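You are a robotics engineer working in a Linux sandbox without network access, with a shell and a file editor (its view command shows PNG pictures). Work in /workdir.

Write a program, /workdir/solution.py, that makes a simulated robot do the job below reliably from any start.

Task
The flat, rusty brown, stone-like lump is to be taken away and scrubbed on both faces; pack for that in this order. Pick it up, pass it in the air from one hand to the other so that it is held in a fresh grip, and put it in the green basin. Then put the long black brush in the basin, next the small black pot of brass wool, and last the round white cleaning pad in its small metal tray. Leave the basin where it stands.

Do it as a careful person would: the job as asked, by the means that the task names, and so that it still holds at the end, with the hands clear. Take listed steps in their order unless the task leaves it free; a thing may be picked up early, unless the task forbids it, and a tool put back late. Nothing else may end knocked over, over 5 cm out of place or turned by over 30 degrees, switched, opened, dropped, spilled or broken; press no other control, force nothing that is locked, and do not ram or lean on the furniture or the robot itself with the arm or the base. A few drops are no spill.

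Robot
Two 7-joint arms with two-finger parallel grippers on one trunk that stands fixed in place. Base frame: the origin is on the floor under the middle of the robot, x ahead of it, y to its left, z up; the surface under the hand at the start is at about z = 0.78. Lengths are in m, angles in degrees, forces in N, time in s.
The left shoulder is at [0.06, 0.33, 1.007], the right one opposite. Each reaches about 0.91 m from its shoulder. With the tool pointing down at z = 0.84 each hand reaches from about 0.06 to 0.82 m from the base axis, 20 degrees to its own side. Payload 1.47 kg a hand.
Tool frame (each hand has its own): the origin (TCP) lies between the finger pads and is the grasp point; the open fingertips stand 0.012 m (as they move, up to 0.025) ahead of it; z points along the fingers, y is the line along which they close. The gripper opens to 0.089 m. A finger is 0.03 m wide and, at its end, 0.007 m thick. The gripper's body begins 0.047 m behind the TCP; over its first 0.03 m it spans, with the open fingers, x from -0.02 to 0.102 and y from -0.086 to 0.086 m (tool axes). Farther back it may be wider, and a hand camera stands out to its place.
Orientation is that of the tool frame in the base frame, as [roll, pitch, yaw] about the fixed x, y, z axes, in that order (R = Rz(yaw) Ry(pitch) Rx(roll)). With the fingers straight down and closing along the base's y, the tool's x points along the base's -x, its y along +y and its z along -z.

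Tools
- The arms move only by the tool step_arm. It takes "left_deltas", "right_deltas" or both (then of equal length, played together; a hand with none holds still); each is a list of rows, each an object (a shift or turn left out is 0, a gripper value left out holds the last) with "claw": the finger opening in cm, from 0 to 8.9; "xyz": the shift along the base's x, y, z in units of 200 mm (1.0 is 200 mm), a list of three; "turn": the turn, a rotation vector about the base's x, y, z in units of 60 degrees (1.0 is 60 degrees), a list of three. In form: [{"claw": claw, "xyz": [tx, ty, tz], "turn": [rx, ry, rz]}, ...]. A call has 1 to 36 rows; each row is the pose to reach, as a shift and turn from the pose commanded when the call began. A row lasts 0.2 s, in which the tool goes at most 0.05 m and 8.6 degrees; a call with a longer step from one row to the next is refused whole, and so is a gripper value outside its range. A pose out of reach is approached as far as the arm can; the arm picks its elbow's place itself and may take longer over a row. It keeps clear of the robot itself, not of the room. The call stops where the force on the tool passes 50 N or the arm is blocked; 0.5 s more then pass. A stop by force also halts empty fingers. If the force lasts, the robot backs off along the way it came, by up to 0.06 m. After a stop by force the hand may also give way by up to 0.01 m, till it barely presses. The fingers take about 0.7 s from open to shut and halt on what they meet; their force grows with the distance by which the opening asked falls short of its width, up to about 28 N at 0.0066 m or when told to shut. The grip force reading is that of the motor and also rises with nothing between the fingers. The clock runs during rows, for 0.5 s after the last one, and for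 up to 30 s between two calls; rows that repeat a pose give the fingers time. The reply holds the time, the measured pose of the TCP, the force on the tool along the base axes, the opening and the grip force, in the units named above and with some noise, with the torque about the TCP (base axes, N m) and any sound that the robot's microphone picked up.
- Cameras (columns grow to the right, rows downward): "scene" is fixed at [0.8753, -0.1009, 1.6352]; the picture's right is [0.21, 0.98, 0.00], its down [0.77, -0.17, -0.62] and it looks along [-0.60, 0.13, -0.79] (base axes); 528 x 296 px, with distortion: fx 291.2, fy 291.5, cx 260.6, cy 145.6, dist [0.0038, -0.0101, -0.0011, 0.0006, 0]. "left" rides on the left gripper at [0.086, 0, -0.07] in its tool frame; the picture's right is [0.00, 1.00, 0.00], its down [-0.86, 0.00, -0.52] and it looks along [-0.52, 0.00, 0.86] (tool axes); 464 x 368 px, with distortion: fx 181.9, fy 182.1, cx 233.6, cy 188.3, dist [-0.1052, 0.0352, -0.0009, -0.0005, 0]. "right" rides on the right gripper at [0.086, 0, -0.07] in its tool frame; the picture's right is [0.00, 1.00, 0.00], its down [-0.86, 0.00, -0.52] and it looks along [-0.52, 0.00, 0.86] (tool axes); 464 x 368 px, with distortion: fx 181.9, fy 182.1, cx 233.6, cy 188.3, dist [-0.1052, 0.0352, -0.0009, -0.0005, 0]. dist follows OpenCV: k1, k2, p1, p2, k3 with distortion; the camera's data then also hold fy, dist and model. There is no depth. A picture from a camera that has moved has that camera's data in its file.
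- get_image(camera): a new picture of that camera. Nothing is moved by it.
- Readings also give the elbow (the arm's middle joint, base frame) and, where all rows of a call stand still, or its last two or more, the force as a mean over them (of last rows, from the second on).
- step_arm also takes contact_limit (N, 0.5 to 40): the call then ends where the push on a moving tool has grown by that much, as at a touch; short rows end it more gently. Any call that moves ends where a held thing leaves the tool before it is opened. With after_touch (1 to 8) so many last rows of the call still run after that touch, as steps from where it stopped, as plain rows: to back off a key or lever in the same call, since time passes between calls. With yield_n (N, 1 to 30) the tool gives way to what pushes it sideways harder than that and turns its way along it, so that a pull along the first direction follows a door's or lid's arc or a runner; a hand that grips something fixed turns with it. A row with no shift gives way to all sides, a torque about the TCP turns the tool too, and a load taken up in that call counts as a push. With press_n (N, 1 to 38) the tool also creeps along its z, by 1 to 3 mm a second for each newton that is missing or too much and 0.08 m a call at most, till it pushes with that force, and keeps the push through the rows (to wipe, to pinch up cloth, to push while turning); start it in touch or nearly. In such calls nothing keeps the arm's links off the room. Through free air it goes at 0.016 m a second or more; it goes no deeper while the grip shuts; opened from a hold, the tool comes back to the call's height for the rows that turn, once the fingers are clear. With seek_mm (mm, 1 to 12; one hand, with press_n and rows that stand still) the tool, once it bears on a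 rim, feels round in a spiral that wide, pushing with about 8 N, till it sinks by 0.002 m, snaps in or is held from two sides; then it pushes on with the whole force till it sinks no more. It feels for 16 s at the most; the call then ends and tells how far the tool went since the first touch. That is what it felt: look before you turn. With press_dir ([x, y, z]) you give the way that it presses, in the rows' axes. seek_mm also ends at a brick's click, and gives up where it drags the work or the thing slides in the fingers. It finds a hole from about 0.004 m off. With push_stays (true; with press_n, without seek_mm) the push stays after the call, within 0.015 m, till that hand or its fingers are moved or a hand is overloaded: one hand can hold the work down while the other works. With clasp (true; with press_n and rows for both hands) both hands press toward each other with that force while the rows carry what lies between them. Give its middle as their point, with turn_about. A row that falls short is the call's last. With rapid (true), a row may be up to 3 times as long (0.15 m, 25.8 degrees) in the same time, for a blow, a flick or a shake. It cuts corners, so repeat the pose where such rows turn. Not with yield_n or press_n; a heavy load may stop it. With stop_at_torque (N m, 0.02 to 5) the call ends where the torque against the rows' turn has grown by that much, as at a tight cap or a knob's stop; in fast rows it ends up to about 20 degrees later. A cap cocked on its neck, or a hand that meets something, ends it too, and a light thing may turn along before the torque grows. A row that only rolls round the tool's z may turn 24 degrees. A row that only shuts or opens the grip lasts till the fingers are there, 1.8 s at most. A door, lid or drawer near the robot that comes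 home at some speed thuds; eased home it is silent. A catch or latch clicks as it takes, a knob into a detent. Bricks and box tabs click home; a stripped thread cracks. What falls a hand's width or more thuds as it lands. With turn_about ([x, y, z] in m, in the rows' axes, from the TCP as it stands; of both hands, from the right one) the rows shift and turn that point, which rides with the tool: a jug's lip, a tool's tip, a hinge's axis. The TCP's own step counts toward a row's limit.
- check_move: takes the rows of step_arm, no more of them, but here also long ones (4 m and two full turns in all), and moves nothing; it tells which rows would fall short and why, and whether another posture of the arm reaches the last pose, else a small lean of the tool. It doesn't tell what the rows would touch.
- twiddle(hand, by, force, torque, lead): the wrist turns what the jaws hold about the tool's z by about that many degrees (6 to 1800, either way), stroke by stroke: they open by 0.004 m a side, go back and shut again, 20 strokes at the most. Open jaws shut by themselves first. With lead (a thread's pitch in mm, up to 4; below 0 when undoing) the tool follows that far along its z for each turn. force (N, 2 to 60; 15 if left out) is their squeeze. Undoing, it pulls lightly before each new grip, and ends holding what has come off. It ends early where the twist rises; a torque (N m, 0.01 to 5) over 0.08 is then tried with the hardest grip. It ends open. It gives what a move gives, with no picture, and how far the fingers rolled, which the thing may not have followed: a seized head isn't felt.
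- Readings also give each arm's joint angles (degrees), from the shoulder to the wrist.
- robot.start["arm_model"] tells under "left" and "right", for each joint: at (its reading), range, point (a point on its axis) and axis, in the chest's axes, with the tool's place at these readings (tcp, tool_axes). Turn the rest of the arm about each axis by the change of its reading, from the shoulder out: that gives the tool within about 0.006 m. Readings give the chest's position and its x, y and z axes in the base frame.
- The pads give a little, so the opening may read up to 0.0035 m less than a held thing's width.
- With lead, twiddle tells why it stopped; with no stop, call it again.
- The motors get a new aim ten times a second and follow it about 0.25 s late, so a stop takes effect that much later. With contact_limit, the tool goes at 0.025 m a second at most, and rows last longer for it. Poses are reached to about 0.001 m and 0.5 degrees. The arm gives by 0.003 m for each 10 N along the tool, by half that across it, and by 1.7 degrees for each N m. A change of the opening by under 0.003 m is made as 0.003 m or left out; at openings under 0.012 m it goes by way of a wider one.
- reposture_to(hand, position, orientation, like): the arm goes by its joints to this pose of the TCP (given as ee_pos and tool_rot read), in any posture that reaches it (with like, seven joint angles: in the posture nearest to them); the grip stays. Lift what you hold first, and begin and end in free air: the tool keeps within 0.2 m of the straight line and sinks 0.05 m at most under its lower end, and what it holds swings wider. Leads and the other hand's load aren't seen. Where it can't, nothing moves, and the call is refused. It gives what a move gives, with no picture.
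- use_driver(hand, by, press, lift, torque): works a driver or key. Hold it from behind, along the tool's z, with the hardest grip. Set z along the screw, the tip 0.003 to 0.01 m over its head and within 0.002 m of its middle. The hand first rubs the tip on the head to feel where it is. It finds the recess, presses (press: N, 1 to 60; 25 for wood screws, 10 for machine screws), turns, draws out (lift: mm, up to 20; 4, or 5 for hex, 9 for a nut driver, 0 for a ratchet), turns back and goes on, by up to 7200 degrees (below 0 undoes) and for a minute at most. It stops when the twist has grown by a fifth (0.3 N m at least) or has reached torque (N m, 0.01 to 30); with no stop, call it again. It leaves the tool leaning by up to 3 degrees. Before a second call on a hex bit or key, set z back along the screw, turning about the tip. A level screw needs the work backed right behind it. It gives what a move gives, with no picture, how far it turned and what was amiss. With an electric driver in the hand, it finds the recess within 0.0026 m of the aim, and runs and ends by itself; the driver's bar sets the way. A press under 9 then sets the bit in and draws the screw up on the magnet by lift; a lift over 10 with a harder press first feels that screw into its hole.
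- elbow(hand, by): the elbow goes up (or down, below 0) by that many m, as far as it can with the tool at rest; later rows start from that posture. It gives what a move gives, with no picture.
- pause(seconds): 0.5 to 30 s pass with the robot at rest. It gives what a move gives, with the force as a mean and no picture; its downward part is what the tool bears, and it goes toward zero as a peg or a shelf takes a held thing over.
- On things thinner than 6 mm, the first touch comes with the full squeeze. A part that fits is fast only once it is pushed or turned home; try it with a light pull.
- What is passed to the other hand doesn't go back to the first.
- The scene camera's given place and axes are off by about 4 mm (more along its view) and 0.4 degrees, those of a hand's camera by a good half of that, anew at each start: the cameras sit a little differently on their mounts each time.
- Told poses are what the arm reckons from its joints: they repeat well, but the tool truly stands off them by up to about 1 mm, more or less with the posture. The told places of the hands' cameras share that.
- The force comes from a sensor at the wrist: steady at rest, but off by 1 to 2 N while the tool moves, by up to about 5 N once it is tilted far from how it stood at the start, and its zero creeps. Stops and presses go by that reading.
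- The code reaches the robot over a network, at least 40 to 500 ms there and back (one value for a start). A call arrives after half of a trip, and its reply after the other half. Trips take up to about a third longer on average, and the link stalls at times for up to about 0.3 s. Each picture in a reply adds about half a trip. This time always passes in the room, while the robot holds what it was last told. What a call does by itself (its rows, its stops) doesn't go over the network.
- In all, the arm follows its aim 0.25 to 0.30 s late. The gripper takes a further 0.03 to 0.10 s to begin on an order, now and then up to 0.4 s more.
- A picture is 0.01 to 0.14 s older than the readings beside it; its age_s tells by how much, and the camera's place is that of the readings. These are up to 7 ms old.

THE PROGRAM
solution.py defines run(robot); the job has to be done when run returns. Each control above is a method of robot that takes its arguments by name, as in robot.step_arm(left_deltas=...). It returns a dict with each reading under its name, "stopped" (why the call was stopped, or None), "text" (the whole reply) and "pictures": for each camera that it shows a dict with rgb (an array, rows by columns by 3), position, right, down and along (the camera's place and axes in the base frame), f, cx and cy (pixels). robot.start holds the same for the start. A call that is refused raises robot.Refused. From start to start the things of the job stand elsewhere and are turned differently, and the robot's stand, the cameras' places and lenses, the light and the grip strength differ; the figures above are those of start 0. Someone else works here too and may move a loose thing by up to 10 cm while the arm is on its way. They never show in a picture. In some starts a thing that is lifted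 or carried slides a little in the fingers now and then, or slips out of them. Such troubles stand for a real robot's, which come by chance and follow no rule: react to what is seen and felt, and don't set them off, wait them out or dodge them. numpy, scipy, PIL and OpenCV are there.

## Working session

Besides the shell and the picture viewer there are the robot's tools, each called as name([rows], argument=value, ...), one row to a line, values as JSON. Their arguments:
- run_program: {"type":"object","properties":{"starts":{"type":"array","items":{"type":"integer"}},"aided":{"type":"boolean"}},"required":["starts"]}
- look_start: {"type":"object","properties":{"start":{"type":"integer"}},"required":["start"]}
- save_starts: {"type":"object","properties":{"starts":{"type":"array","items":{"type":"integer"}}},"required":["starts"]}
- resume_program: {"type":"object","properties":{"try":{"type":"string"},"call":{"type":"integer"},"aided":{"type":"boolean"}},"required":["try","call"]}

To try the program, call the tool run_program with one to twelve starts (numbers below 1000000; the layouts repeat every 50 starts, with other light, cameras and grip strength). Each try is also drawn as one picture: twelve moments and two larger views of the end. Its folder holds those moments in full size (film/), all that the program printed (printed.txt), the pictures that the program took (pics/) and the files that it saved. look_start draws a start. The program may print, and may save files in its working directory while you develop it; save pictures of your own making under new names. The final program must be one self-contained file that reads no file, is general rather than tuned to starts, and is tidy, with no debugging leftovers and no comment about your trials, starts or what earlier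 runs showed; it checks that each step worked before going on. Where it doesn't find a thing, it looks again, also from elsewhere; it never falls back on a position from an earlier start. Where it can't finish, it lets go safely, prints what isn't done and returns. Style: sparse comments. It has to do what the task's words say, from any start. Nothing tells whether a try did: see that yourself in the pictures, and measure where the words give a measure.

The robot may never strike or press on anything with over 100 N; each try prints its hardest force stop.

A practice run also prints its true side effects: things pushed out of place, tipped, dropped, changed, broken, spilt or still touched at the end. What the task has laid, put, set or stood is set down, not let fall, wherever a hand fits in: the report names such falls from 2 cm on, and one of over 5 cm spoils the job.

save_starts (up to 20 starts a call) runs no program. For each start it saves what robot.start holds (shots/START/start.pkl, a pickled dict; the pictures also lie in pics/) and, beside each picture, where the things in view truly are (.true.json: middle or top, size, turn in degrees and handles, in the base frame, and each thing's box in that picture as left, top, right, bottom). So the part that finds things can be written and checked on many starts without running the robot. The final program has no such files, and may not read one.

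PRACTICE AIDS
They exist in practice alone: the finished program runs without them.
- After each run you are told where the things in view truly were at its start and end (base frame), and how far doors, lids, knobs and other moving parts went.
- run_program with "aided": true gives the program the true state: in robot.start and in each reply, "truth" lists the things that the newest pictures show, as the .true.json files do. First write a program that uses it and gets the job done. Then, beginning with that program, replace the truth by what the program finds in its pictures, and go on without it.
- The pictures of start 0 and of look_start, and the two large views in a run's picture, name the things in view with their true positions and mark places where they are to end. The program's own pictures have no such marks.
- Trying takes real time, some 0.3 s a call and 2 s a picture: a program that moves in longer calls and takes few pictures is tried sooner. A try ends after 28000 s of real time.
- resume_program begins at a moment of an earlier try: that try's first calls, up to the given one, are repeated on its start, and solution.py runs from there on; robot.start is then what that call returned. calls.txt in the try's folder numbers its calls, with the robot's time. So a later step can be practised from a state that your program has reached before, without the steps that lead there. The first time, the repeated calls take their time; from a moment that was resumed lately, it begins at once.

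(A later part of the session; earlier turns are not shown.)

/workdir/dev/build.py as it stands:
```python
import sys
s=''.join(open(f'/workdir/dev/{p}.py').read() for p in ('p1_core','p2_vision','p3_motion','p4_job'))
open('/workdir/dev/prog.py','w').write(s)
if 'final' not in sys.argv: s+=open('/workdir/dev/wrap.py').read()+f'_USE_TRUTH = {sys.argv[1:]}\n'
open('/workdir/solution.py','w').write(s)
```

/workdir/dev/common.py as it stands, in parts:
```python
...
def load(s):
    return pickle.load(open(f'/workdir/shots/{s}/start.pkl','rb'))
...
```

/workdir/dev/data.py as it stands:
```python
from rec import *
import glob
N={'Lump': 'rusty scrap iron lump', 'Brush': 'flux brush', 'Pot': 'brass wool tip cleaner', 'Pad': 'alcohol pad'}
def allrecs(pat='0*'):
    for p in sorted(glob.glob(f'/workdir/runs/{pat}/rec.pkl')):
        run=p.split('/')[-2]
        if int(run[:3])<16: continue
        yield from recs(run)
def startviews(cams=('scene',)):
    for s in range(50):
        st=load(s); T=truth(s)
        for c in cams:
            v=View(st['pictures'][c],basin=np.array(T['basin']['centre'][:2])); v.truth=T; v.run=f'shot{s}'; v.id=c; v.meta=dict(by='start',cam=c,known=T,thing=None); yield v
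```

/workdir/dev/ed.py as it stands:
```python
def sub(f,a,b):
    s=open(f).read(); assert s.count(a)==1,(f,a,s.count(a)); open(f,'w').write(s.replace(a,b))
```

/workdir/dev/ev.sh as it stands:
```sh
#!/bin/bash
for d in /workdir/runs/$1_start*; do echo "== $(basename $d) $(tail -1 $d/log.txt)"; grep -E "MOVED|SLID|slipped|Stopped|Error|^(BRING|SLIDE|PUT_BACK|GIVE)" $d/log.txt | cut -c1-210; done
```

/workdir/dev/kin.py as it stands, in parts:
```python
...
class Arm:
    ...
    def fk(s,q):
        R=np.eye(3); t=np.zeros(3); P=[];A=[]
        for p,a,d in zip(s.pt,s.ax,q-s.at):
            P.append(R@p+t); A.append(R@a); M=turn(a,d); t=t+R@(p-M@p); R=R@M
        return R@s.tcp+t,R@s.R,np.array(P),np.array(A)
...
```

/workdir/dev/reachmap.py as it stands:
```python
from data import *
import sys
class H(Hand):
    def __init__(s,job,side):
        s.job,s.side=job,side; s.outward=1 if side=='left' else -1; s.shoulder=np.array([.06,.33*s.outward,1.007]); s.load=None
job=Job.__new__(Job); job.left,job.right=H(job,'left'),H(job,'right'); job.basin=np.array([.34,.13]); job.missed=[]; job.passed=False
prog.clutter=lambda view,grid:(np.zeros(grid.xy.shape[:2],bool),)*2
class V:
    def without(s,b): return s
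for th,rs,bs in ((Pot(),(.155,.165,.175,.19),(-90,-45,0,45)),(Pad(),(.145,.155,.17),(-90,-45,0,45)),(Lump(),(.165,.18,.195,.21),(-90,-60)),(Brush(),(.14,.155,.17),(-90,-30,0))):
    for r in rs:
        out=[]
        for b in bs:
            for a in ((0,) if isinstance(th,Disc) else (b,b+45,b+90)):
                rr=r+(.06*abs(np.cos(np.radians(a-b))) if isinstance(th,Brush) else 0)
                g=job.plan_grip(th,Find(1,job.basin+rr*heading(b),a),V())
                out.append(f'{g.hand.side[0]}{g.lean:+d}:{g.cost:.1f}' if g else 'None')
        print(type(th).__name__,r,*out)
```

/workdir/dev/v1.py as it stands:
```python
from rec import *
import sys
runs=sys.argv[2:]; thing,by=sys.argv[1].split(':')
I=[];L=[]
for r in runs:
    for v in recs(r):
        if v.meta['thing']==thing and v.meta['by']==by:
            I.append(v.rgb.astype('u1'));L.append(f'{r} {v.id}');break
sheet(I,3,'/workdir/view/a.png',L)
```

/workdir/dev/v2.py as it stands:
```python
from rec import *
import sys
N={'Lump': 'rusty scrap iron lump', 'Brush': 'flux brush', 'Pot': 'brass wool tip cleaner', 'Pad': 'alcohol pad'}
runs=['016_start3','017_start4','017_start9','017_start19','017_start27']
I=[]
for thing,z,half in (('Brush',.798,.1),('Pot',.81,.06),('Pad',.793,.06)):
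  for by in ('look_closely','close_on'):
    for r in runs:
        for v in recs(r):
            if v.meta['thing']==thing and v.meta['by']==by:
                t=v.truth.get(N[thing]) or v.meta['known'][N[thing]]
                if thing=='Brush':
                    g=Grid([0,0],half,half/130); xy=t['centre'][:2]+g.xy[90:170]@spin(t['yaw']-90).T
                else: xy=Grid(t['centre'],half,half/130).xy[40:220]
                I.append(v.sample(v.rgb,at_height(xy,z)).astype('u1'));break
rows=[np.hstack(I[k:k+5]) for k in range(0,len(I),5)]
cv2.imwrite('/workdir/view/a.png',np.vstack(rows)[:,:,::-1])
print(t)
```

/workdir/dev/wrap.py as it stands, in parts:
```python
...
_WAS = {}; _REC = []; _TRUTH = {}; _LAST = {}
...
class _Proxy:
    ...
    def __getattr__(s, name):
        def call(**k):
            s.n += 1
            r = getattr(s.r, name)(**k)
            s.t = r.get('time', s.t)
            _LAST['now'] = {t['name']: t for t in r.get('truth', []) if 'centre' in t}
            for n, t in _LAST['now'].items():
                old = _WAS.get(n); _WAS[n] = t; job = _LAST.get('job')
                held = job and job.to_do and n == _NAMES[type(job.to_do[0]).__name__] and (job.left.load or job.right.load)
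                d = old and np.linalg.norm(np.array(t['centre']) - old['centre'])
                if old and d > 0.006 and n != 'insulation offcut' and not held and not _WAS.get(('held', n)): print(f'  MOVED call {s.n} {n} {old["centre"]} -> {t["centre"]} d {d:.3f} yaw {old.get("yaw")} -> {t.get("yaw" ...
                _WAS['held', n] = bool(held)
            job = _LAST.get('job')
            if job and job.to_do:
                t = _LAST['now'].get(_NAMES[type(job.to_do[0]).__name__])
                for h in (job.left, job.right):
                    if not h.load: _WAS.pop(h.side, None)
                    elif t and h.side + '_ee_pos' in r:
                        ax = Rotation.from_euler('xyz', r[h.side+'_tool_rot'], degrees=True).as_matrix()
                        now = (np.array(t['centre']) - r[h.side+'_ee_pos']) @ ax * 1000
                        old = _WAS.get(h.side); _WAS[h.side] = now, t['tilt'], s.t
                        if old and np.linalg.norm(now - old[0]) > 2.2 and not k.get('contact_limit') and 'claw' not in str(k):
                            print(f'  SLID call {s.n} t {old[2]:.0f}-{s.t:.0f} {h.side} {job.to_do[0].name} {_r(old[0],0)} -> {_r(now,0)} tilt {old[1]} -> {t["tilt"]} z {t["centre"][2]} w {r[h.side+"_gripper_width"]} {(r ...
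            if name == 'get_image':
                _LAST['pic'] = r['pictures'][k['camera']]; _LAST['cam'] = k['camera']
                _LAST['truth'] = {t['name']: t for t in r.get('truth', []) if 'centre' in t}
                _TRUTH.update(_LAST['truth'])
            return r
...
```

run_program(starts=[1069,1066], aided=true)

```text
start 1069: the program ran to its end; ended at 369 s after 135 calls; force stops 0; side effects: none; picture: runs/061_start1069/film.png
truly, at the start (base frame, m): rusty scrap iron lump middle [0.287, -0.169, 0.792], turned -171.0 degrees; basin top [0.39, 0.18, 0.784], turned 90.0 degrees; flux brush middle [0.67, 0.035, 0.789], turned 94.0 degrees; brass wool tip cleaner middle [0.621, 0.189, 0.795], turned -106.0 degrees; alcohol pad middle [0.913, 0.188, 0.787], turned 13.0 degrees; basin middle [0.39, 0.18, 0.833], turned 90.0 degrees; insulating tape middle [0.55, -0.115, 0.789], turned 90.0 degrees; lid middle [0.57, -0.02, 0.798], turned 90.0 degrees; tube neck board middle [0.585, -0.231, 0.789], turned 90.0 degrees; rosin tin middle [0.57, -0.02, 0.79], turned 90.0 degrees
truly, at the end (base frame, m): rusty scrap iron lump middle [0.391, 0.131, 0.796], turned 34.0 degrees; basin top [0.39, 0.18, 0.784], turned 90.0 degrees; flux brush middle [0.336, 0.186, 0.793], turned 86.0 degrees; brass wool tip cleaner middle [0.389, 0.232, 0.799], turned 170.0 degrees; alcohol pad middle [0.462, 0.195, 0.791], turned 135.0 degrees; cross screwdriver middle [0.28, -0.4, 0.795], turned 90.0 degrees; soldering station middle [0.594, 0.43, 0.83], turned 90.0 degrees; soldering station plug middle [0.57, 0.703, 0.88], turned 0.0 degrees; basin middle [0.39, 0.18, 0.833], turned 90.0 degrees; soldering station cord middle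 [0.564, 0.61, 0.794]; anode cap middle [0.595, -0.395, 0.787], turned 90.0 degrees
truly, parts that move: temperature dial turns from 0 (shut) to 270 (open) degrees: 0 at the start, 0 to 0 on the way, 0 at the end; lighter lever slides from 0 (shut) to 3 (open) mm: -0 at the start, -0 to -0 on the way, -0 at the end
All four things are in the basin.
cpu 13 s pics 28 calls 135

start 1066: the program ran to its end; ended at 393 s after 171 calls; force stops 0; side effects: none; picture: runs/061_start1066/film.png
truly, at the start (base frame, m): rusty scrap iron lump middle [0.292, -0.182, 0.792], turned -120.0 degrees; basin top [0.34, 0.18, 0.784], turned 90.0 degrees; flux brush middle [0.62, 0.035, 0.789], turned 94.0 degrees; brass wool tip cleaner middle [0.54, 0.18, 0.795], turned 90.0 degrees; alcohol pad middle [0.65, 0.174, 0.787], turned 128.0 degrees; basin middle [0.34, 0.18, 0.833], turned 90.0 degrees; insulating tape middle [0.5, -0.115, 0.789], turned 90.0 degrees; lid middle [0.52, -0.02, 0.798], turned 90.0 degrees; rosin tin middle [0.52, -0.02, 0.79], turned 90.0 degrees; tube neck board middle [0.535, -0.231, 0.789], turned 90.0 degrees; soldering iron middle [0.573, 0.28, 0.825], turned -180.0 degrees; solder reel middle [0.566, 0.077, 0.794], turned 70.0 degrees; soldering iron stand middle [0.58, 0.28, 0.807], turned 90.0 degrees; soldering station middle [0.544, 0.43, 0.83], turned 90.0 degrees
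truly, at the end (base frame, m): rusty scrap iron lump middle [0.343, 0.128, 0.796], turned 29.0 degrees; basin top [0.34, 0.18, 0.784], turned 90.0 degrees; flux brush middle [0.29, 0.19, 0.793], turned 82.0 degrees; brass wool tip cleaner middle [0.34, 0.229, 0.799], turned 62.0 degrees; alcohol pad middle [0.412, 0.193, 0.791], turned -21.0 degrees; cross screwdriver middle [0.23, -0.4, 0.795], turned 90.0 degrees; soldering station middle [0.544, 0.43, 0.83], turned 90.0 degrees; soldering station plug middle [0.52, 0.703, 0.88], turned 0.0 degrees; soldering station cord middle [0.514, 0.61, 0.794]; anode cap middle [0.545, -0.395, 0.787], turned 90.0 degrees; basin middle [0.34, 0.18, 0.833], turned 90.0 degrees; temperature dial middle [0.619, 0.448, 0.813], turned to 0.0 degrees (shut 0.0, open 270.0); soldering station switch middle [0.611, 0.394, 0.814], turned to -12.0 degrees (shut -12.0, open 12.0); soldering iron middle [0.573, 0.28, 0.825], turned -180.0 degrees; tube neck board middle [0.535, -0.231, 0.789], turned 90.0 degrees
truly, parts that move: temperature dial turns from 0 (shut) to 270 (open) degrees: 0 at the start, 0 to 0 on the way, 0 at the end; soldering station switch turns from -12 (shut) to 12 (open) degrees: -12 at the start, -12 to -12 on the way, -12 at the end
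the rusty lump slipped from the right hand; fetching it again
the rusty lump slipped from the right hand; fetching it again
the rusty lump slipped from the right hand; fetching it again
All four things are in the basin.
cpu 16 s pics 39 calls 171
```

```bash
cd /workdir/dev; sed -n '/PACK cleaning pad/,$p' ../runs/061_start1069/log.txt | cut -c1-260; cat > ../solution.py <<'E'
def run(robot):
    s = robot.start
    print(s.get("text"))
    print({k: v for k, v in s.items() if k.startswith("left") or k in ("stopped", "time")})
    print([(t["name"], t.get("centre"), t.get("tilt")) for t in s.get("truth", []) if t["name"] in ("basin", "rusty scrap iron lump", "alcohol pad")])
E
```

```text
PACK cleaning pad
PICK cleaning pad
  pic 19 scene sightings call 90
  find cleaning pad pic 19 score 1.00 [0.915, 0.191] ang 0 roll 0.0 ERR [2.2, 2.8] yaw -13.0 tilt 0
  grip ('left', [0.912, 0.191, 0.807], [39.0, -7.0, -10.0], False)
  [91 239s] l [0.848, 0.203, 0.935] [39.0, -7.0, -10.0]  err [1.0, 0.3, -0.1] 0.1 w 0.0732 q [-144.0, -55.0, 137.0, 70.0, 57.0, 32.0, -31.0] F [-0.4, 0.3, 0.0]  
  pic 20 left look_closely call 92
  find cleaning pad pic 20 score 1.00 [0.914, 0.189] ang 0 roll 0.0 ERR [1.2, 0.8] yaw -13.0 tilt 0
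  grip ('left', [0.911, 0.189, 0.807], [39.0, -7.0, -10.0], False)
CLOSE_ON cleaning pad
  [94 242s] l [0.847, 0.201, 0.935] [39.0, -7.0, -10.0]  err [-0.6, -0.2, -0.2] 0.1 w 0.0705 q [-143.0, -54.0, 137.0, 70.0, 57.0, 32.0, -31.0] F [-0.2, 0.4, -0.6]  
  [95 249s] l [0.911, 0.189, 0.847] [39.0, -7.0, -10.0] T err [-0.3, 0.5, 0.1] 0.2 w 0.0705 q [-160.0, -82.0, 137.0, 30.0, 55.0, 38.0, -16.0] F [-0.4, 0.5, -0.4] IN [-36.0, 1.0, 48.0] tilt 0 yaw 23 
  MOVED call 96 battery [1.1, 0.289, 0.787] -> [1.1, 0.362, 0.787] d 0.073 yaw 170.0 -> -175.0 tilt 15
  pic 21 left close_on call 96
  find cleaning pad pic 21 score 1.00 [0.914, 0.189] ang 0 roll 0.0 ERR [1.2, 0.8] yaw -13.0 tilt 0
  [97 251s] l [0.911, 0.189, 0.837] [39.0, -7.0, -10.0]  err [0.4, -0.1, -0.2] 0.2 w 0.0705 q [-161.0, -84.0, 136.0, 26.0, 54.0, 38.0, -14.0] F [-0.2, 0.4, -0.3] IN [-30.0, 1.0, 39.0] tilt 0 yaw 23 
  [98 255s] l [0.911, 0.189, 0.807] [39.0, -7.0, -10.0] T err [-0.9, -0.6, 0.3] 0.2 w 0.0705 q [-163.0, -89.0, 135.0, 21.0, 55.0, 37.0, -13.0] F [-0.2, 0.5, -0.1] IN [-11.0, 0.0, 18.0] tilt 0 yaw 23 
  squeeze left 0.0547 25.8 [-0.3, 0.4, -0.1]
  [101 260s] l [0.91, 0.189, 0.848] [39.0, -7.0, -10.0]  err [0.1, 0.5, -0.4] 0.4 w 0.0547 q [-157.0, -84.0, 124.0, 29.0, 68.0, 41.0, -17.0] F [-0.3, 0.6, -0.9] IN [-11.0, -0.0, 18.0] tilt 0 yaw 24 
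  MOVED call 102 battery [1.1, 0.362, 0.787] -> [1.1, 0.289, 0.787] d 0.073 yaw -175.0 -> 170.0 tilt 15
  [102 262s] l [0.905, 0.19, 0.935] [39.0, -7.0, -10.0]  err [-0.1, -0.2, 0.7] 0.0 w 0.0547 q [-155.0, -75.0, 121.0, 33.0, 67.0, 48.0, -17.0] F [-0.4, 0.3, -0.9] IN [-11.0, 0.0, 18.0] tilt 0 yaw 24 
BRING_NEARER cleaning pad
  pic 22 scene bring_nearer call 103
  place [0.423, -0.217, 0.807] [-34.0, -22.0, -147.0] rel [0.028, -0.402] room 0.085
  [105 276s] l [0.423, -0.217, 0.935] [-34.0, -22.0, -147.0]  err [0.4, -0.5, -0.2] 0.5 w 0.0547 q [-121.0, -52.0, 149.0, 57.0, 60.0, 95.0, -117.0] F [0.2, -0.5, 0.2] IN [-12.0, -0.0, 17.0] tilt 3 yaw 24 
  MOVED call 106 neck board wire [0.748, -0.313, 0.834] -> [0.749, -0.306, 0.832] d 0.007 yaw None -> None tilt None
  [106 281s] l [0.423, -0.217, 0.852] [-34.0, -22.0, -147.0] T err [-0.0, -0.2, -0.1] 0.3 w 0.0547 q [-121.0, -56.0, 151.0, 62.0, 61.0, 88.0, -123.0] F [0.2, -0.5, 0.3] IN [-12.0, -0.0, 18.0] tilt 4 yaw 25 
  [107 286s] l [0.423, -0.217, 0.795] [-34.0, -22.0, -147.0] T err [-0.1, 0.1, 13.4] 0.3 w 0.0547 q [-121.0, -59.0, 151.0, 63.0, 63.0, 85.0, -126.0] F [0.4, -0.2, 0.3] IN [-11.0, -0.0, 18.0] tilt 1 yaw 25 stopped in row 19 (left hand): the force on the tool ch
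  [109 290s] l [0.423, -0.217, 0.935] [-34.0, -22.0, -147.0]  err [0.0, 0.6, -0.2] 0.1 w 0.0629 q [-121.0, -52.0, 148.0, 57.0, 62.0, 96.0, -118.0] F [0.5, -0.5, 0.4]  
PICK cleaning pad
  [111 300s] l [0.32, 0.47, 1.1] [0.0, 0.0, 28.0]  err [0.2, 0.1, -0.4] 0.3 w 0.0629 q [-150.0, 48.0, 145.0, 125.0, -25.0, 97.0, 30.0] F [0.0, -0.3, -0.1]  
  [112 304s] r [0.369, -0.236, 1.023] [21.0, 6.0, 17.0]  err [-0.5, 0.3, -0.2] 0.3 w 0.0887 q [3.0, -51.0, 12.0, 154.0, 14.0, 55.0, -11.0] F [-1.2, 0.2, 0.4]  
  pic 23 right survey call 113
  find cleaning pad pic 23 score 1.00 [0.422, -0.22] ang 0 roll 0.0 ERR [1.0, -1.0] yaw 122.0 tilt 0
  grip ('left', [0.422, -0.22, 0.802], [0.0, -0.0, -60.0], False)
  [114 309s] r [0.32, -0.47, 1.1] [0.0, 0.0, -28.0]  err [-0.5, -0.5, -0.1] 0.1 w 0.0887 q [-22.0, -35.0, -4.0, 126.0, -2.0, 89.0, 2.0] F [-0.5, 0.1, 0.2]  
  [115 314s] l [0.422, -0.22, 0.935] [0.0, -0.0, -60.0]  err [-0.4, 0.4, -0.5] 0.3 w 0.0629 q [-106.0, -44.0, 150.0, 63.0, 21.0, 78.0, -13.0] F [0.0, -0.2, 0.0]  
  pic 24 left look_closely call 116
  find cleaning pad pic 24 score 1.00 [0.424, -0.22] ang 0 roll 0.0 ERR [3.0, -1.0] yaw 122.0 tilt 0
  grip ('left', [0.424, -0.22, 0.802], [0.0, -0.0, -60.0], False)
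CLOSE_ON cleaning pad
  [118 318s] l [0.424, -0.22, 0.935] [0.0, -0.0, -60.0]  err [0.5, -0.3, 0.7] 0.2 w 0.0695 q [-107.0, -45.0, 150.0, 62.0, 21.0, 78.0, -13.0] F [0.2, -0.3, 0.2]  
  [119 324s] l [0.424, -0.22, 0.842] [0.0, -0.0, -60.0] T err [0.5, 0.2, -0.1] 0.3 w 0.0695 q [-105.0, -48.0, 152.0, 72.0, 23.0, 65.0, -15.0] F [0.0, -0.3, 0.3] IN [-3.0, 3.0, 55.0] tilt 0 yaw -62 
  pic 25 left close_on call 120
  find cleaning pad pic 25 score 1.00 [0.424, -0.22] ang 0 roll 0.0 ERR [3.0, -1.0] yaw 122.0 tilt 0
  [121 326s] l [0.424, -0.22, 0.832] [0.0, -0.0, -60.0]  err [-0.1, -0.2, 0.2] 0.2 w 0.0695 q [-105.0, -49.0, 152.0, 72.0, 24.0, 64.0, -16.0] F [0.1, -0.3, 0.0] IN [-3.0, 2.0, 46.0] tilt 0 yaw -62 
  [122 330s] l [0.424, -0.22, 0.802] [0.0, -0.0, -60.0] T err [-0.2, -0.2, -0.3] 0.2 w 0.0695 q [-105.0, -51.0, 152.0, 74.0, 25.0, 61.0, -16.0] F [0.3, -0.3, 0.1] IN [-2.0, 2.0, 15.0] tilt 0 yaw -62 
  squeeze left 0.0557 25.2 [0.2, -0.9, 2.7]
  MOVED call 125 neck board wire [0.749, -0.306, 0.832] -> [0.748, -0.313, 0.834] d 0.007 yaw None -> None tilt None
  [125 336s] l [0.424, -0.22, 0.935] [0.0, 0.0, -60.0]  err [-0.6, 0.1, -0.1] 0.1 w 0.0557 q [-106.0, -45.0, 148.0, 62.0, 22.0, 79.0, -14.0] F [0.1, -0.2, -0.4] IN [-2.0, 0.0, 16.0] tilt 0 yaw -62 
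PUT_IN_BASIN cleaning pad
  place [0.46, 0.194, 0.806] [-0.0, -0.0, -164.0] rel [0.068, 0.012] room 0.009
  [126 343s] l [0.46, 0.194, 0.935] [-0.0, -0.0, -164.0]  err [0.1, 0.2, -0.5] 0.4 w 0.0557 q [-117.0, 9.0, 138.0, 130.0, -7.0, 58.0, -139.0] F [0.0, -0.2, -0.4] IN [-2.0, -0.0, 16.0] tilt 1 yaw -61 
  pic 26 scene follow_basin call 127
  follow False
  [128 345s] l [0.46, 0.194, 0.935] [-0.0, -0.0, -164.0]  err [0.0, -0.0, 0.5] 0.4 w 0.0557 q [-117.0, 9.0, 137.0, 130.0, -7.0, 58.0, -140.0] F [0.2, 0.0, -0.3] IN [-2.0, 0.0, 16.0] tilt 1 yaw -61 
  [129 350s] l [0.46, 0.194, 0.851] [-0.0, -0.0, -164.0] T err [0.1, -0.1, -0.1] 0.3 w 0.0557 q [-113.0, -2.0, 132.0, 136.0, 2.0, 42.0, -147.0] F [-0.2, -0.4, -0.3] IN [-2.0, -1.0, 17.0] tilt 0 yaw -62 
  [130 355s] l [0.46, 0.194, 0.794] [-0.0, -0.0, -164.0] T err [0.2, -0.1, 13.2] 0.4 w 0.0557 q [-119.0, -9.0, 138.0, 138.0, 11.0, 35.0, -154.0] F [0.3, -0.2, 0.3] IN [-2.0, -1.0, 16.0] tilt 0 yaw -62 stopped in row 18 (left hand): the force on the tool change
  [132 359s] l [0.46, 0.194, 0.935] [0.0, -0.0, -164.0]  err [0.0, -0.1, -0.1] 0.1 w 0.0644 q [-117.0, 9.0, 137.0, 130.0, -8.0, 57.0, -139.0] F [0.2, -0.2, -0.1]  
  [133 365s] l [0.374, 0.19, 1.02] [0.0, 0.0, -24.0]  err [-0.1, 0.3, 0.2] 0.5 w 0.0644 q [-125.0, 30.0, 155.0, 133.0, -13.0, 74.0, 12.0] F [0.1, -0.1, -0.2]  
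  pic 27 left study_basin call 134
  basin [0.392, 0.182] [2.0, 2.0] taken cm2 137.64000000000001
  gained True 27.2
  [135 369s] l [0.32, 0.47, 1.1] [0.0, 0.0, 28.0]  err [0.0, 0.1, -0.1] 0.2 w 0.0644 q [-149.0, 48.0, 145.0, 124.0, -25.0, 97.0, 31.0] F [0.0, -0.2, 0.0]  
All four things are in the basin.
cpu 13 s pics 28 calls 135
```

resume_program(try="060_start1069", call=105, aided=true)

```text
start 1069: the program ran to its end; ended at 266 s after 0 calls; force stops 0; side effects: alcohol pad is still touched; picture: runs/062_start1069/film.png
truly, at the start (base frame, m): rusty scrap iron lump middle [0.287, -0.169, 0.792], turned -171.0 degrees; basin top [0.39, 0.18, 0.784], turned 90.0 degrees; flux brush middle [0.67, 0.035, 0.789], turned 94.0 degrees; brass wool tip cleaner middle [0.621, 0.189, 0.795], turned -106.0 degrees; alcohol pad middle [0.913, 0.188, 0.787], turned 13.0 degrees; basin middle [0.39, 0.18, 0.833], turned 90.0 degrees; insulating tape middle [0.55, -0.115, 0.789], turned 90.0 degrees; lid middle [0.57, -0.02, 0.798], turned 90.0 degrees; tube neck board middle [0.585, -0.231, 0.789], turned 90.0 degrees; rosin tin middle [0.57, -0.02, 0.79], turned 90.0 degrees
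truly, at the end (base frame, m): rusty scrap iron lump middle [0.394, 0.109, 0.796], turned 29.0 degrees; basin top [0.392, 0.157, 0.784], turned 89.0 degrees; flux brush middle [0.339, 0.165, 0.793], turned 85.0 degrees; brass wool tip cleaner middle [0.392, 0.208, 0.799], turned 170.0 degrees; alcohol pad middle [0.874, 0.166, 0.918], turned 7.0 degrees; pliers middle [0.793, 0.165, 0.788], turned 82.0 degrees; black test probe middle [0.889, 0.04, 0.785], turned 32.0 degrees; fork terminal middle [0.94, 0.008, 0.785], turned 90.0 degrees; black test lead middle [1.051, 0.111, 0.789]; capacitor discharger middle [0.727, 0.031, 0.787], turned 102.0 degrees; lighter middle [0.832, -0.046, 0.786], turned -45.0 degrees; mains filter board middle [0.897, -0.059, 0.787], turned 32.0 degrees; soldering iron middle [0.623, 0.28, 0.825], turned -180.0 degrees; soldering iron cord middle [0.777, 0.382, 0.785]; battery middle [1.1, 0.289, 0.787], turned 170.0 degrees; soldering iron stand middle [0.63, 0.28, 0.807], turned 90.0 degrees
truly, parts that move: temperature dial turns from 0 (shut) to 270 (open) degrees: 0 at the start, 0 to 0 on the way, 0 at the end
time: 265.5
left_ee_pos: [0.8745, 0.165, 0.9356]
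left_tool_rot: [-174.9, -35.3, -21.6]
left_contact_force: [-0.4, 0.3, -0.6]
left_torque: [-0.05, -0.07, -0.02]
left_gripper_width: 0.0543
left_gripper_force: 25.4
left_joint angles: [13.8, 85.6, 38.4, -3.7, -37.7, 61.7, -8.7]
left_elbow: [0.339, 0.228, 0.9879]
left hand out of reach, approached as far as the arm can: row 5 (row 5: joint 4 at its end (1 is at the shoulder); short by 0.015 m and 3.0 degrees)
right_ee_pos: [0.3195, -0.4698, 1.1002]
right_tool_rot: [-179.9, -0.3, -28.3]
right_contact_force: [-0.4, 0.2, 0.6]
right_torque: [-0.02, -0.06, 0.0]
right_gripper_width: 0.0887
right_gripper_force: 0.2
right_joint angles: [-21.6, -35.5, -4.5, 126.5, -2.6, 88.6, 3.1]
right_elbow: [-0.0598, -0.2869, 1.2762]
left joints allow a turn about the tool's z of: [160.0, -180.0]
the left forearm leant on something, up to 10 N
chest position: [-0.0, -0.0001, 1.0069]
chest axes: [[1.0, 0.0, 0.0], [0.0, 1.0, 0.0], [0.0, 0.0, 1.0]]
hardest press of base, trunk or arm so far: 56 N
stops so far: 1
{'stopped': None, 'time': 265.5, 'left_ee_pos': [0.8745, 0.165, 0.9356], 'left_tool_rot': [-174.9, -35.3, -21.6], 'left_contact_force': [-0.4, 0.3, -0.6], 'left_torque': [-0.05, -0.07, -0.02], 'left_gripper_width': 0.0543, 'left_gripper_force': 25.4, 'left_joint angles': [13.8, 85.6, 38.4, -3.7, -37.7, 61.7, -8.7], 'left_elbow': [0.339, 0.228, 0.9879], 'left hand out of reach, approached as far as the arm can': 'row 5 (row 5: joint 4 at its end (1 is at the shoulder); short by 0.015 m and 3.0 degrees)', "left joints allow a turn about the tool's z of": [160.0, -180.0]}
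[('rusty scrap iron lump', [0.394, 0.109, 0.796], 0), ('basin', None, None), ('alcohol pad', [0.874, 0.166, 0.918], 5)]
```

```bash
cd /workdir; grep -rl "leant\|hardest press" runs/*/log.txt runs/*/printed.txt dev/*.py 2>/dev/null | head; cat dev/kin.py | head -60; cat > solution.py <<'E'
def run(robot):
    s = robot.start
    print("\n".join(l for l in s["text"].splitlines() if not l.startswith(("right", "chest", "left_tor", "left_grip"))))
E
```

```text
runs/062_start1069/printed.txt
import numpy as np
from scipy.spatial.transform import Rotation as Rot
def turn(axis, deg):
    a=np.radians(deg); x,y,z=axis
    K=np.array([[0,-z,y],[z,0,-x],[-y,x,0]])
    return np.eye(3)+np.sin(a)*K+(1-np.cos(a))*K@K
class Arm:
    def __init__(s,start,h):
        m=start['arm_model'][h]; C=np.array(start['chest axes']).T; o=np.array(start['chest position'])
        s.at=np.array(m['at']); s.lo,s.hi=np.array(m['range']).T
        s.pt=np.array(m['point'])@C.T+o; ax=np.array(m['axis'])@C.T; s.ax=ax/np.linalg.norm(ax,axis=1)[:,None]
        s.tcp=C@m['tcp']+o; s.R=Rot.from_matrix(C@np.array(m['tool_axes']).T).as_matrix()
    def fk(s,q):
        R=np.eye(3); t=np.zeros(3); P=[];A=[]
        for p,a,d in zip(s.pt,s.ax,q-s.at):
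            P.append(R@p+t); A.append(R@a); M=turn(a,d); t=t+R@(p-M@p); R=R@M
        return R@s.tcp+t,R@s.R,np.array(P),np.array(A)
    def ik(s,p,R,q,bias=None,it=60):
        q=np.array(q,float)
        for i in range(it):
            p0,R0,P,A=s.fk(q)
            e=np.r_[p-p0,0.3*Rot.from_matrix(R@R0.T).as_rotvec()]
            J=np.vstack([np.cross(A,p0-P).T,0.3*A.T])
            Ji=J.T@np.linalg.inv(J@J.T+2e-4*np.eye(6))
            dq=np.degrees(Ji@e)
            if bias is not None and i<it-15: dq+=(np.eye(7)-Ji@J)@(bias-q)*0.3
            dq*=min(1,20/max(1e-9,np.abs(dq).max()))
            q=np.clip(q+dq,s.lo+3,s.hi-3)
        return q,np.linalg.norm(e)
```

resume_program(try="060_start1069", call=92)

```text
start 1069: the program ran to its end; ended at 238 s after 0 calls; force stops 0; side effects: none; picture: runs/063_start1069/film.png
truly, at the start (base frame, m): rusty scrap iron lump middle [0.287, -0.169, 0.792], turned -171.0 degrees; basin top [0.39, 0.18, 0.784], turned 90.0 degrees; flux brush middle [0.67, 0.035, 0.789], turned 94.0 degrees; brass wool tip cleaner middle [0.621, 0.189, 0.795], turned -106.0 degrees; alcohol pad middle [0.913, 0.188, 0.787], turned 13.0 degrees; basin middle [0.39, 0.18, 0.833], turned 90.0 degrees; insulating tape middle [0.55, -0.115, 0.789], turned 90.0 degrees; lid middle [0.57, -0.02, 0.798], turned 90.0 degrees; tube neck board middle [0.585, -0.231, 0.789], turned 90.0 degrees; rosin tin middle [0.57, -0.02, 0.79], turned 90.0 degrees
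truly, at the end (base frame, m): rusty scrap iron lump middle [0.393, 0.132, 0.796], turned 30.0 degrees; basin top [0.39, 0.18, 0.784], turned 90.0 degrees; flux brush middle [0.336, 0.187, 0.793], turned 86.0 degrees; brass wool tip cleaner middle [0.389, 0.232, 0.799], turned 171.0 degrees; alcohol pad middle [0.913, 0.188, 0.787], turned 13.0 degrees; pliers middle [0.793, 0.165, 0.788], turned 82.0 degrees; black test probe middle [0.889, 0.04, 0.785], turned 32.0 degrees; soldering iron middle [0.623, 0.28, 0.825], turned -180.0 degrees; soldering iron cord middle [0.777, 0.382, 0.785]; capacitor discharger middle [0.727, 0.031, 0.787], turned 102.0 degrees; fork terminal middle [0.94, 0.008, 0.785], turned 90.0 degrees; black test lead middle [1.051, 0.111, 0.789]; soldering iron stand middle [0.63, 0.28, 0.807], turned 90.0 degrees; screw dish middle [0.95, 0.42, 0.787], turned 90.0 degrees; lighter middle [0.832, -0.046, 0.786], turned -45.0 degrees; mains filter board middle [0.897, -0.059, 0.787], turned 32.0 degrees
truly, parts that move: temperature dial turns from 0 (shut) to 270 (open) degrees: 0 at the start, 0 to 0 on the way, 0 at the end
time: 237.8
left_ee_pos: [0.8481, 0.2023, 0.9342]
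left_tool_rot: [179.8, -39.9, -9.6]
left_contact_force: [-0.3, 0.2, -0.4]
left_joint angles: [-16.0, 52.8, 38.6, 70.5, -50.5, 29.4, 26.5]
left_elbow: [0.317, 0.37, 1.1519]
left joints allow a turn about the tool's z of: [210.0, -200.0]
```

resume_program(try="060_start1069", call=99)

```text
start 1069: the program ran to its end; ended at 255 s after 0 calls; force stops 0; side effects: basin is still touched; picture: runs/064_start1069/film.png
truly, at the start (base frame, m): rusty scrap iron lump middle [0.287, -0.169, 0.792], turned -171.0 degrees; basin top [0.39, 0.18, 0.784], turned 90.0 degrees; flux brush middle [0.67, 0.035, 0.789], turned 94.0 degrees; brass wool tip cleaner middle [0.621, 0.189, 0.795], turned -106.0 degrees; alcohol pad middle [0.913, 0.188, 0.787], turned 13.0 degrees; basin middle [0.39, 0.18, 0.833], turned 90.0 degrees; insulating tape middle [0.55, -0.115, 0.789], turned 90.0 degrees; lid middle [0.57, -0.02, 0.798], turned 90.0 degrees; tube neck board middle [0.585, -0.231, 0.789], turned 90.0 degrees; rosin tin middle [0.57, -0.02, 0.79], turned 90.0 degrees
truly, at the end (base frame, m): rusty scrap iron lump middle [0.393, 0.132, 0.796], turned 30.0 degrees; basin top [0.39, 0.18, 0.784], turned 90.0 degrees; flux brush middle [0.336, 0.187, 0.793], turned 86.0 degrees; brass wool tip cleaner middle [0.389, 0.231, 0.799], turned 171.0 degrees; alcohol pad middle [0.913, 0.188, 0.787], turned 13.0 degrees; pliers middle [0.793, 0.165, 0.788], turned 82.0 degrees; black test probe middle [0.889, 0.04, 0.785], turned 32.0 degrees; black test lead middle [1.051, 0.111, 0.789]; fork terminal middle [0.94, 0.008, 0.785], turned 90.0 degrees; battery middle [1.1, 0.289, 0.787], turned 170.0 degrees; soldering iron cord middle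 [0.777, 0.382, 0.785]; screw dish middle [0.95, 0.42, 0.787], turned 90.0 degrees; capacitor discharger middle [0.727, 0.031, 0.787], turned 102.0 degrees; lighter middle [0.832, -0.046, 0.786], turned -45.0 degrees; mains filter board middle [0.897, -0.059, 0.787], turned 32.0 degrees; battery middle [1.1, 0.362, 0.787], turned -175.0 degrees
time: 254.4
left_ee_pos: [0.9107, 0.1914, 0.8085]
left_tool_rot: [179.7, -40.1, -9.9]
left_contact_force: [-0.3, 0.5, -0.2]
left_joint angles: [3.1, 88.3, 35.6, 19.8, -41.9, 35.8, 7.8]
left_elbow: [0.352, 0.284, 0.9729]
left joints allow a turn about the tool's z of: [180.0, -170.0]
the left forearm leant on something, up to 12 N
```

```bash
cd /workdir/dev; cp final_v3.py ../solution.py; ls ../shots | head -3; python - <<'E'
import pickle,glob,numpy as np
from kin import *
np.set_printoptions(precision=3,suppress=True,linewidth=150)
s=pickle.load(open(sorted(glob.glob('/workdir/shots/*/start.pkl'))[0],'rb'))
A=Arm(s,'left'); print(A.lo,A.hi)
for q in ([3.1, 88.3, 35.6, 19.8, -41.9, 35.8, 7.8],[13.8, 85.6, 38.4, -3.7, -37.7, 61.7, -8.7],[-163.0, -89.0, 135.0, 21.0, 55.0, 37.0, -13.0],[0,0,0,0,0,0,0],[0,90,0,0,0,0,0]):
    p,R,P,ax=A.fk(np.array(q,float)); print(q,p); print(np.hstack([P,ax]))
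for q4 in range(-5,60,5):
    p,R,P,ax=A.fk(np.array([0,60,0,q4,0,40,0.])); print(q4, np.linalg.norm(P[5]-P[1]).round(4), end=' | ')
E
grep -h "truly, at the start" -m1 ../runs/04[234]_start1041/* 2>/dev/null | cut -c1-400; ls ../runs | grep 1041
```

```text
0
1
10
[-175. -116. -175.   -3. -175.  -95. -175.] [175. 118. 175. 181. 175. 178. 175.]
[3.1, 88.3, 35.6, 19.8, -41.9, 35.8, 7.8] [0.911 0.192 0.808]
[[ 0.06   0.33   1.007  0.     0.    -1.   ]
 [ 0.06   0.33   1.007  0.054  0.999  0.   ]
 [ 0.352  0.314  1.016 -0.998  0.054 -0.03 ]
 [ 0.352  0.284  0.973  0.061  0.811 -0.582]
 [ 0.699  0.24   0.948 -0.937  0.248  0.247]
 [ 0.699  0.24   0.948  0.276  0.958  0.084]
 [ 0.816  0.209  0.923 -0.633  0.115  0.765]]
[13.8, 85.6, 38.4, -3.7, -37.7, 61.7, -8.7] [0.875 0.166 0.936]
[[ 0.06   0.33   1.007  0.     0.    -1.   ]
 [ 0.06   0.33   1.007  0.238  0.971  0.   ]
 [ 0.344  0.261  1.03  -0.968  0.237 -0.077]
 [ 0.339  0.228  0.989  0.233  0.75  -0.619]
 [ 0.674  0.21   1.092 -0.972  0.197 -0.127]
 [ 0.674  0.21   1.092  0.201  0.98  -0.016]
 [ 0.79   0.185  1.057 -0.568  0.13   0.813]]
[-163.0, -89.0, 135.0, 21.0, 55.0, 37.0, -13.0] [0.91  0.193 0.804]
[[ 0.06   0.33   1.007  0.     0.    -1.   ]
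 [ 0.06   0.33   1.007 -0.292 -0.956  0.   ]
 [ 0.34   0.245  1.012 -0.956  0.292 -0.018]
 [ 0.351  0.28   0.975  0.195  0.68   0.707]
 [ 0.695  0.212  0.946 -0.971  0.032  0.237]
 [ 0.695  0.212  0.946 -0.002  0.99  -0.14 ]
 [ 0.815  0.209  0.919 -0.632  0.108  0.768]]
[0, 0, 0, 0, 0, 0, 0] [-0.041  0.33   1.889]
[[ 0.06   0.33   1.007  0.     0.    -1.   ]
 [ 0.06   0.33   1.007 -0.     1.     0.   ]
 [ 0.06   0.33   1.3   -0.    -0.    -1.   ]
 [ 0.112  0.33   1.3   -0.     1.     0.   ]
 [ 0.035  0.33   1.643  0.    -0.    -1.   ]
 [ 0.035  0.33   1.643 -0.     1.    -0.   ]
 [-0.041  0.33   1.74   0.    -0.    -1.   ]]
[0, 90, 0, 0, 0, 0, 0] [0.942 0.331 1.108]
[[ 0.06   0.33   1.007  0.     0.    -1.   ]
 [ 0.06   0.33   1.007 -0.     1.     0.   ]
 [ 0.353  0.33   1.007 -1.    -0.     0.   ]
 [ 0.353  0.33   0.955 -0.     1.    -0.   ]
 [ 0.695  0.33   1.032 -1.    -0.    -0.   ]
 [ 0.695  0.33   1.032 -0.     1.    -0.   ]
 [ 0.792  0.33   1.108 -1.    -0.    -0.   ]]
-5 0.6297 | 0 0.6359 | 5 0.6409 | 10 0.6447 | 15 0.6472 | 20 0.6486 | 25 0.6487 | 30 0.6475 | 35 0.6452 | 40 0.6416 | 45 0.6368 | 50 0.6309 | 55 0.6237 | 044_start1041
045_start1041
046_start1041
047_start1041
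048_start1041
049_start1041
050_start1041
051_start1041
056_start1041
```

```bash
cd /workdir/dev; python - <<'E'
import re,glob,ast
rows=[]
for f in sorted(glob.glob('/workdir/runs/0[3-6]*_start*/log.txt')):
    best=None; mv=[]
    for l in open(f):
        m=re.match(r'  \[(\d+) \d+s\] ([lr]) (\[.*?\]) (\[.*?\]).* q (\[.*?\])',l)
        if m:
            q=ast.literal_eval(m.group(5))
            if best is None or q[3]<best[0]: best=(q[3],m.group(1),m.group(2),m.group(3),m.group(4),q)
        if 'MOVED' in l and ' basin ' in l: mv.append(l.split()[2])
    if best: rows.append((best,f.split('/')[-2],mv))
print(len(rows))
rows.sort(key=lambda r:r[0][0])
for r in rows[:45]: print(r[1],*r[0],r[2])
E
```

```text
134
038_start544 14.0 105 l [0.909, 0.135, 0.935] [44.0, -8.0, -10.0] [-165.0, -81.0, 162.0, 14.0, 17.0, 41.0, 2.0] []
034_start394 19.0 105 l [0.91, 0.136, 0.837] [42.0, -15.0, -20.0] [-161.0, -88.0, 138.0, 19.0, 61.0, 35.0, -25.0] []
037_start419 20.0 114 l [0.91, 0.187, 0.807] [39.0, -7.0, -10.0] [-163.0, -89.0, 137.0, 20.0, 52.0, 37.0, -12.0] []
032_start369 21.0 114 l [0.911, 0.19, 0.807] [39.0, -7.0, -10.0] [-164.0, -88.0, 142.0, 21.0, 47.0, 36.0, -12.0] []
037_start444 21.0 100 l [0.911, 0.135, 0.807] [44.0, -8.0, -10.0] [-165.0, -88.0, 170.0, 21.0, 8.0, 26.0, 3.0] []
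037_start469 21.0 108 l [0.911, 0.188, 0.807] [39.0, -7.0, -10.0] [-164.0, -88.0, 141.0, 21.0, 48.0, 36.0, -11.0] []
037_start494 21.0 104 l [0.911, 0.134, 0.837] [42.0, -15.0, -20.0] [-161.0, -87.0, 140.0, 21.0, 60.0, 35.0, -25.0] []
051_start494 21.0 98 l [0.911, 0.135, 0.807] [42.0, -15.0, -20.0] [-162.0, -89.0, 152.0, 21.0, 48.0, 30.0, -24.0] []
061_start1069 21.0 98 l [0.911, 0.189, 0.807] [39.0, -7.0, -10.0] [-163.0, -89.0, 135.0, 21.0, 55.0, 37.0, -13.0] []
030_start304 23.0 56 r [0.814, 0.08, 0.807] [24.0, 50.0, 64.0] [20.0, 87.0, 16.0, 23.0, 40.0, 37.0, -75.0] []
051_start1044 23.0 116 l [0.909, 0.136, 0.807] [42.0, -15.0, -20.0] [-161.0, -88.0, 145.0, 23.0, 57.0, 31.0, -28.0] []
051_start519 24.0 139 l [0.911, 0.189, 0.807] [39.0, -7.0, -10.0] [-163.0, -87.0, 143.0, 24.0, 48.0, 35.0, -13.0] []
038_start519 27.0 105 l [0.91, 0.189, 0.807] [39.0, -7.0, -10.0] [-162.0, -85.0, 143.0, 27.0, 49.0, 34.0, -14.0] []
038_start504 28.0 64 r [0.813, 0.08, 0.807] [23.0, 50.0, 65.0] [13.0, 88.0, 45.0, 28.0, 5.0, 33.0, -67.0] []
037_start432 31.0 99 l [0.906, 0.274, 0.807] [35.0, 0.0, 0.0] [-164.0, -83.0, 137.0, 31.0, 50.0, 40.0, -8.0] []
037_start482 31.0 98 l [0.906, 0.274, 0.807] [35.0, 0.0, 0.0] [-165.0, -82.0, 141.0, 31.0, 45.0, 39.0, -8.0] []
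033_start382 32.0 106 l [0.906, 0.274, 0.807] [35.0, 0.0, 0.0] [-163.0, -83.0, 135.0, 32.0, 52.0, 40.0, -9.0] []
030_start335 36.0 101 l [0.832, 0.242, 0.836] [15.0, -3.0, -10.0] [-160.0, -74.0, 133.0, 36.0, 50.0, 67.0, -17.0] []
030_start339 36.0 95 l [0.86, 0.178, 0.837] [25.0, -4.0, -10.0] [-155.0, -76.0, 133.0, 36.0, 52.0, 54.0, -13.0] []
030_start309 39.0 111 l [0.821, 0.083, 0.935] [24.0, -9.0, -20.0] [-144.0, -68.0, 123.0, 39.0, 59.0, 65.0, -18.0] []
041_start1009 40.0 174 l [0.831, 0.081, 0.837] [23.0, -9.0, -20.0] [-145.0, -76.0, 128.0, 40.0, 60.0, 56.0, -20.0] []
031_start359 41.0 110 l [0.829, 0.082, 0.847] [23.0, -9.0, -20.0] [-144.0, -74.0, 127.0, 41.0, 60.0, 56.0, -20.0] []
030_start311 42.0 94 l [0.831, 0.157, 0.846] [20.0, -3.0, -10.0] [-149.0, -72.0, 129.0, 42.0, 53.0, 60.0, -13.0] []
030_start342 42.0 119 l [0.834, 0.158, 0.846] [20.0, -3.0, -10.0] [4.0, 67.0, 23.0, 42.0, -26.0, 54.0, 11.0] []
039_start411 42.0 97 l [0.832, 0.159, 0.846] [20.0, -3.0, -10.0] [-151.0, -72.0, 132.0, 42.0, 50.0, 60.0, -12.0] []
058_start559 42.0 152 l [0.82, 0.086, 0.935] [23.0, -8.0, -20.0] [-149.0, -62.0, 144.0, 42.0, 37.0, 58.0, -14.0] ['56', '68']
030_start322 43.0 105 l [0.823, 0.182, 0.935] [20.0, -4.0, -10.0] [-151.0, -63.0, 130.0, 43.0, 48.0, 67.0, -14.0] []
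033_start380 43.0 62 l [0.678, -0.013, 0.847] [0.0, 0.0, -85.0] [13.0, 66.0, 42.0, 43.0, -39.0, 81.0, -44.0] []
041_start427 43.0 160 l [0.665, 0.045, 0.87] [-2.0, 15.0, -85.0] [23.0, 59.0, 16.0, 43.0, -26.0, 89.0, -49.0] []
039_start422 44.0 165 l [0.823, 0.182, 0.935] [20.0, -3.0, -10.0] [-150.0, -64.0, 128.0, 44.0, 50.0, 67.0, -14.0] []
058_start561 44.0 124 l [0.832, 0.156, 0.847] [19.0, -3.0, -10.0] [14.0, 64.0, -4.0, 44.0, 2.0, 52.0, 2.0] []
041_start430 48.0 73 l [0.668, -0.017, 0.866] [0.0, 0.0, -86.0] [12.0, 62.0, 42.0, 48.0, -37.0, 80.0, -43.0] []
041_start433 48.0 167 l [0.62, -0.018, 0.868] [-1.0, 15.0, -87.0] [24.0, 58.0, 29.0, 48.0, -35.0, 90.0, -42.0] []
034_start396 51.0 59 l [0.663, 0.021, 0.935] [-0.0, -0.0, -86.0] [8.0, 54.0, 44.0, 51.0, -34.0, 85.0, -46.0] []
034_start399 51.0 112 l [0.703, 0.122, 0.935] [0.0, -0.0, -20.0] [-139.0, -56.0, 128.0, 51.0, 42.0, 87.0, -18.0] []
051_start546 51.0 96 l [0.665, 0.023, 0.935] [0.0, -0.0, -86.0] [9.0, 53.0, 39.0, 51.0, -30.0, 84.0, -47.0] []
051_start549 51.0 48 l [0.664, 0.021, 0.935] [0.0, -0.0, -86.0] [10.0, 53.0, 38.0, 51.0, -30.0, 84.0, -48.0] []
030_start327 52.0 75 l [0.664, 0.024, 0.935] [0.0, -0.0, -86.0] [9.0, 52.0, 38.0, 52.0, -29.0, 83.0, -48.0] []
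032_start379 52.0 66 l [0.609, -0.025, 0.995] [-0.0, -0.0, -86.0] [12.0, 47.0, 43.0, 52.0, -30.0, 90.0, -41.0] []
039_start425 52.0 76 l [0.615, -0.018, 0.995] [-0.0, -0.0, -86.0] [10.0, 48.0, 46.0, 52.0, -32.0, 90.0, -41.0] []
041_start426 52.0 155 l [0.617, 0.021, 0.935] [-1.0, 15.0, -86.0] [18.0, 50.0, 33.0, 52.0, -35.0, 94.0, -42.0] []
051_start545 52.0 67 l [0.664, 0.022, 0.935] [0.0, -0.0, -86.0] [9.0, 52.0, 39.0, 52.0, -30.0, 84.0, -47.0] []
058_start564 52.0 90 l [0.621, -0.012, 0.995] [0.0, -0.0, -86.0] [12.0, 46.0, 40.0, 52.0, -28.0, 89.0, -43.0] ['46', '53', '60', '61', '70']
032_start373 53.0 58 l [0.61, -0.025, 0.995] [-0.0, 0.0, -86.0] [12.0, 47.0, 43.0, 53.0, -30.0, 89.0, -40.0] []
032_start375 53.0 66 l [0.638, 0.018, 0.995] [0.0, 0.0, -86.0] [8.0, 47.0, 42.0, 53.0, -30.0, 89.0, -46.0] []
```

```bash
cd /workdir/dev; grep -n "WRIST" p?_*.py v1.py v2.py old_core.py reachmap.py bak1/* 2>/dev/null | cut -c1-170; python - <<'E'
import pickle,glob,numpy as np
from kin import *
np.set_printoptions(precision=4,suppress=True,linewidth=150)
for f in sorted(glob.glob('/workdir/shots/*/start.pkl'))[::12]:
    s=pickle.load(open(f,'rb')); o=[]
    for h in ('left','right'):
        A=Arm(s,h); p,R,P,ax=A.fk(A.at); d=(p-P[5])@R
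        o+=[d, np.linalg.norm(p-s[h+'_ee_pos']).round(4), P[1]]
    print(f.split('/')[-2],*o)
E
```

```text
p1_core.py:20:CAMERA, WRIST = np.array([0.086, 0.0, -0.07]), 0.269
p3_motion.py:79:        arm = pose[:3] - WRIST * along - self.shoulder
p4_job.py:441:            wrist = shift - WRIST * axes_of(pose)[:, 2] - hand.shoulder
0 [-0.0542 -0.0533  0.2468] 0.0002 [0.0599 0.3301 1.0071] [-0.0585  0.0486  0.2469] 0.0003 [ 0.0601 -0.3299  1.0071]
2 [-0.0546 -0.0529  0.2467] 0.0003 [0.0599 0.33   1.0072] [-0.0584  0.0486  0.2468] 0.0002 [ 0.0601 -0.33    1.0072]
30 [-0.0577 -0.0494  0.2468] 0.0002 [0.0599 0.3301 1.0068] [-0.0554  0.0519  0.2468] 0.0003 [ 0.0601 -0.3299  1.0068]
41 [-0.055  -0.0524  0.2468] 0.0001 [0.06   0.3299 1.007 ] [-0.0598  0.0469  0.2468] 0.0001 [ 0.06   -0.3301  1.007 ]
8 [-0.0549 -0.0526  0.2468] 0.0003 [0.0601 0.33   1.007 ] [-0.0585  0.0485  0.2468] 0.0002 [ 0.0601 -0.33    1.007 ]
```

```bash
cd /workdir/dev; python - <<'E'
from ed import sub
sub('wrap.py','''            s.t = r.get('time', s.t)
''','''            s.t = r.get('time', s.t)
            for line in r.get('text', '').splitlines():
                if 'leant' in line or 'out of reach' in line or ('hardest press' in line or 'stops so far' in line) and line != _WAS.get(line[:5]):
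                    _WAS[line[:5]] = line
                    print(f'  LEANT call {s.n} {line[:150]} elbows {r.get("left_elbow")} {r.get("right_elbow")}')
''')
sub('ev.sh','MOVED|','MOVED|LEANT|')
E
python build.py; python - <<'E'
import json,glob
for k in range(50):
    fs=glob.glob(f'/workdir/shots/{k}/pics/*scene*.true.json') or glob.glob(f'/workdir/shots/{k}/*scene*.true.json')
    if not fs: print(k,'none'); continue
    j=json.load(open(fs[0])); T={t['name']:t for t in (j if isinstance(j,list) else j.get('things',j))}
    o={n[:5]:T[n].get('centre',[0,0])[:2] for n in ('basin','flux brush','brass wool tip cleaner','alcohol pad','rusty scrap iron lump') if n in T}
    if any(v[0]>0.72 for v in o.values()): print(k,o)
E
```

```text
4 {'basin': [0.34, 0.13], 'flux ': [0.836, 0.128], 'brass': [0.54, 0.13], 'alcoh': [0.66, 0.107], 'rusty': [0.367, -0.123]}
9 {'basin': [0.34, 0.08], 'flux ': [0.629, -0.038], 'brass': [0.643, 0.089], 'alcoh': [0.831, 0.081], 'rusty': [0.245, -0.182]}
11 {'basin': [0.34, 0.13], 'flux ': [0.62, -0.015], 'brass': [0.54, 0.13], 'alcoh': [0.832, 0.157], 'rusty': [0.428, -0.343]}
19 {'basin': [0.39, 0.18], 'flux ': [0.67, 0.035], 'brass': [0.621, 0.189], 'alcoh': [0.913, 0.188], 'rusty': [0.287, -0.169]}
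22 {'basin': [0.34, 0.18], 'flux ': [0.62, 0.035], 'brass': [0.622, 0.184], 'alcoh': [0.827, 0.182], 'rusty': [0.323, -0.056]}
32 {'basin': [0.39, 0.18], 'flux ': [0.67, 0.035], 'brass': [0.651, 0.182], 'alcoh': [0.908, 0.274], 'rusty': [0.348, -0.112]}
35 {'basin': [0.34, 0.18], 'flux ': [0.62, 0.035], 'brass': [0.54, 0.18], 'alcoh': [0.832, 0.242], 'rusty': [0.307, -0.199]}
39 {'basin': [0.34, 0.13], 'flux ': [0.62, -0.015], 'brass': [0.62, 0.128], 'alcoh': [0.86, 0.178], 'rusty': [0.289, -0.135]}
42 {'basin': [0.34, 0.13], 'flux ': [0.342, -0.224], 'brass': [0.54, 0.13], 'alcoh': [0.834, 0.159], 'rusty': [0.261, -0.123]}
44 {'basin': [0.39, 0.13], 'flux ': [0.67, -0.015], 'brass': [0.655, 0.139], 'alcoh': [0.914, 0.135], 'rusty': [0.425, -0.091]}
```

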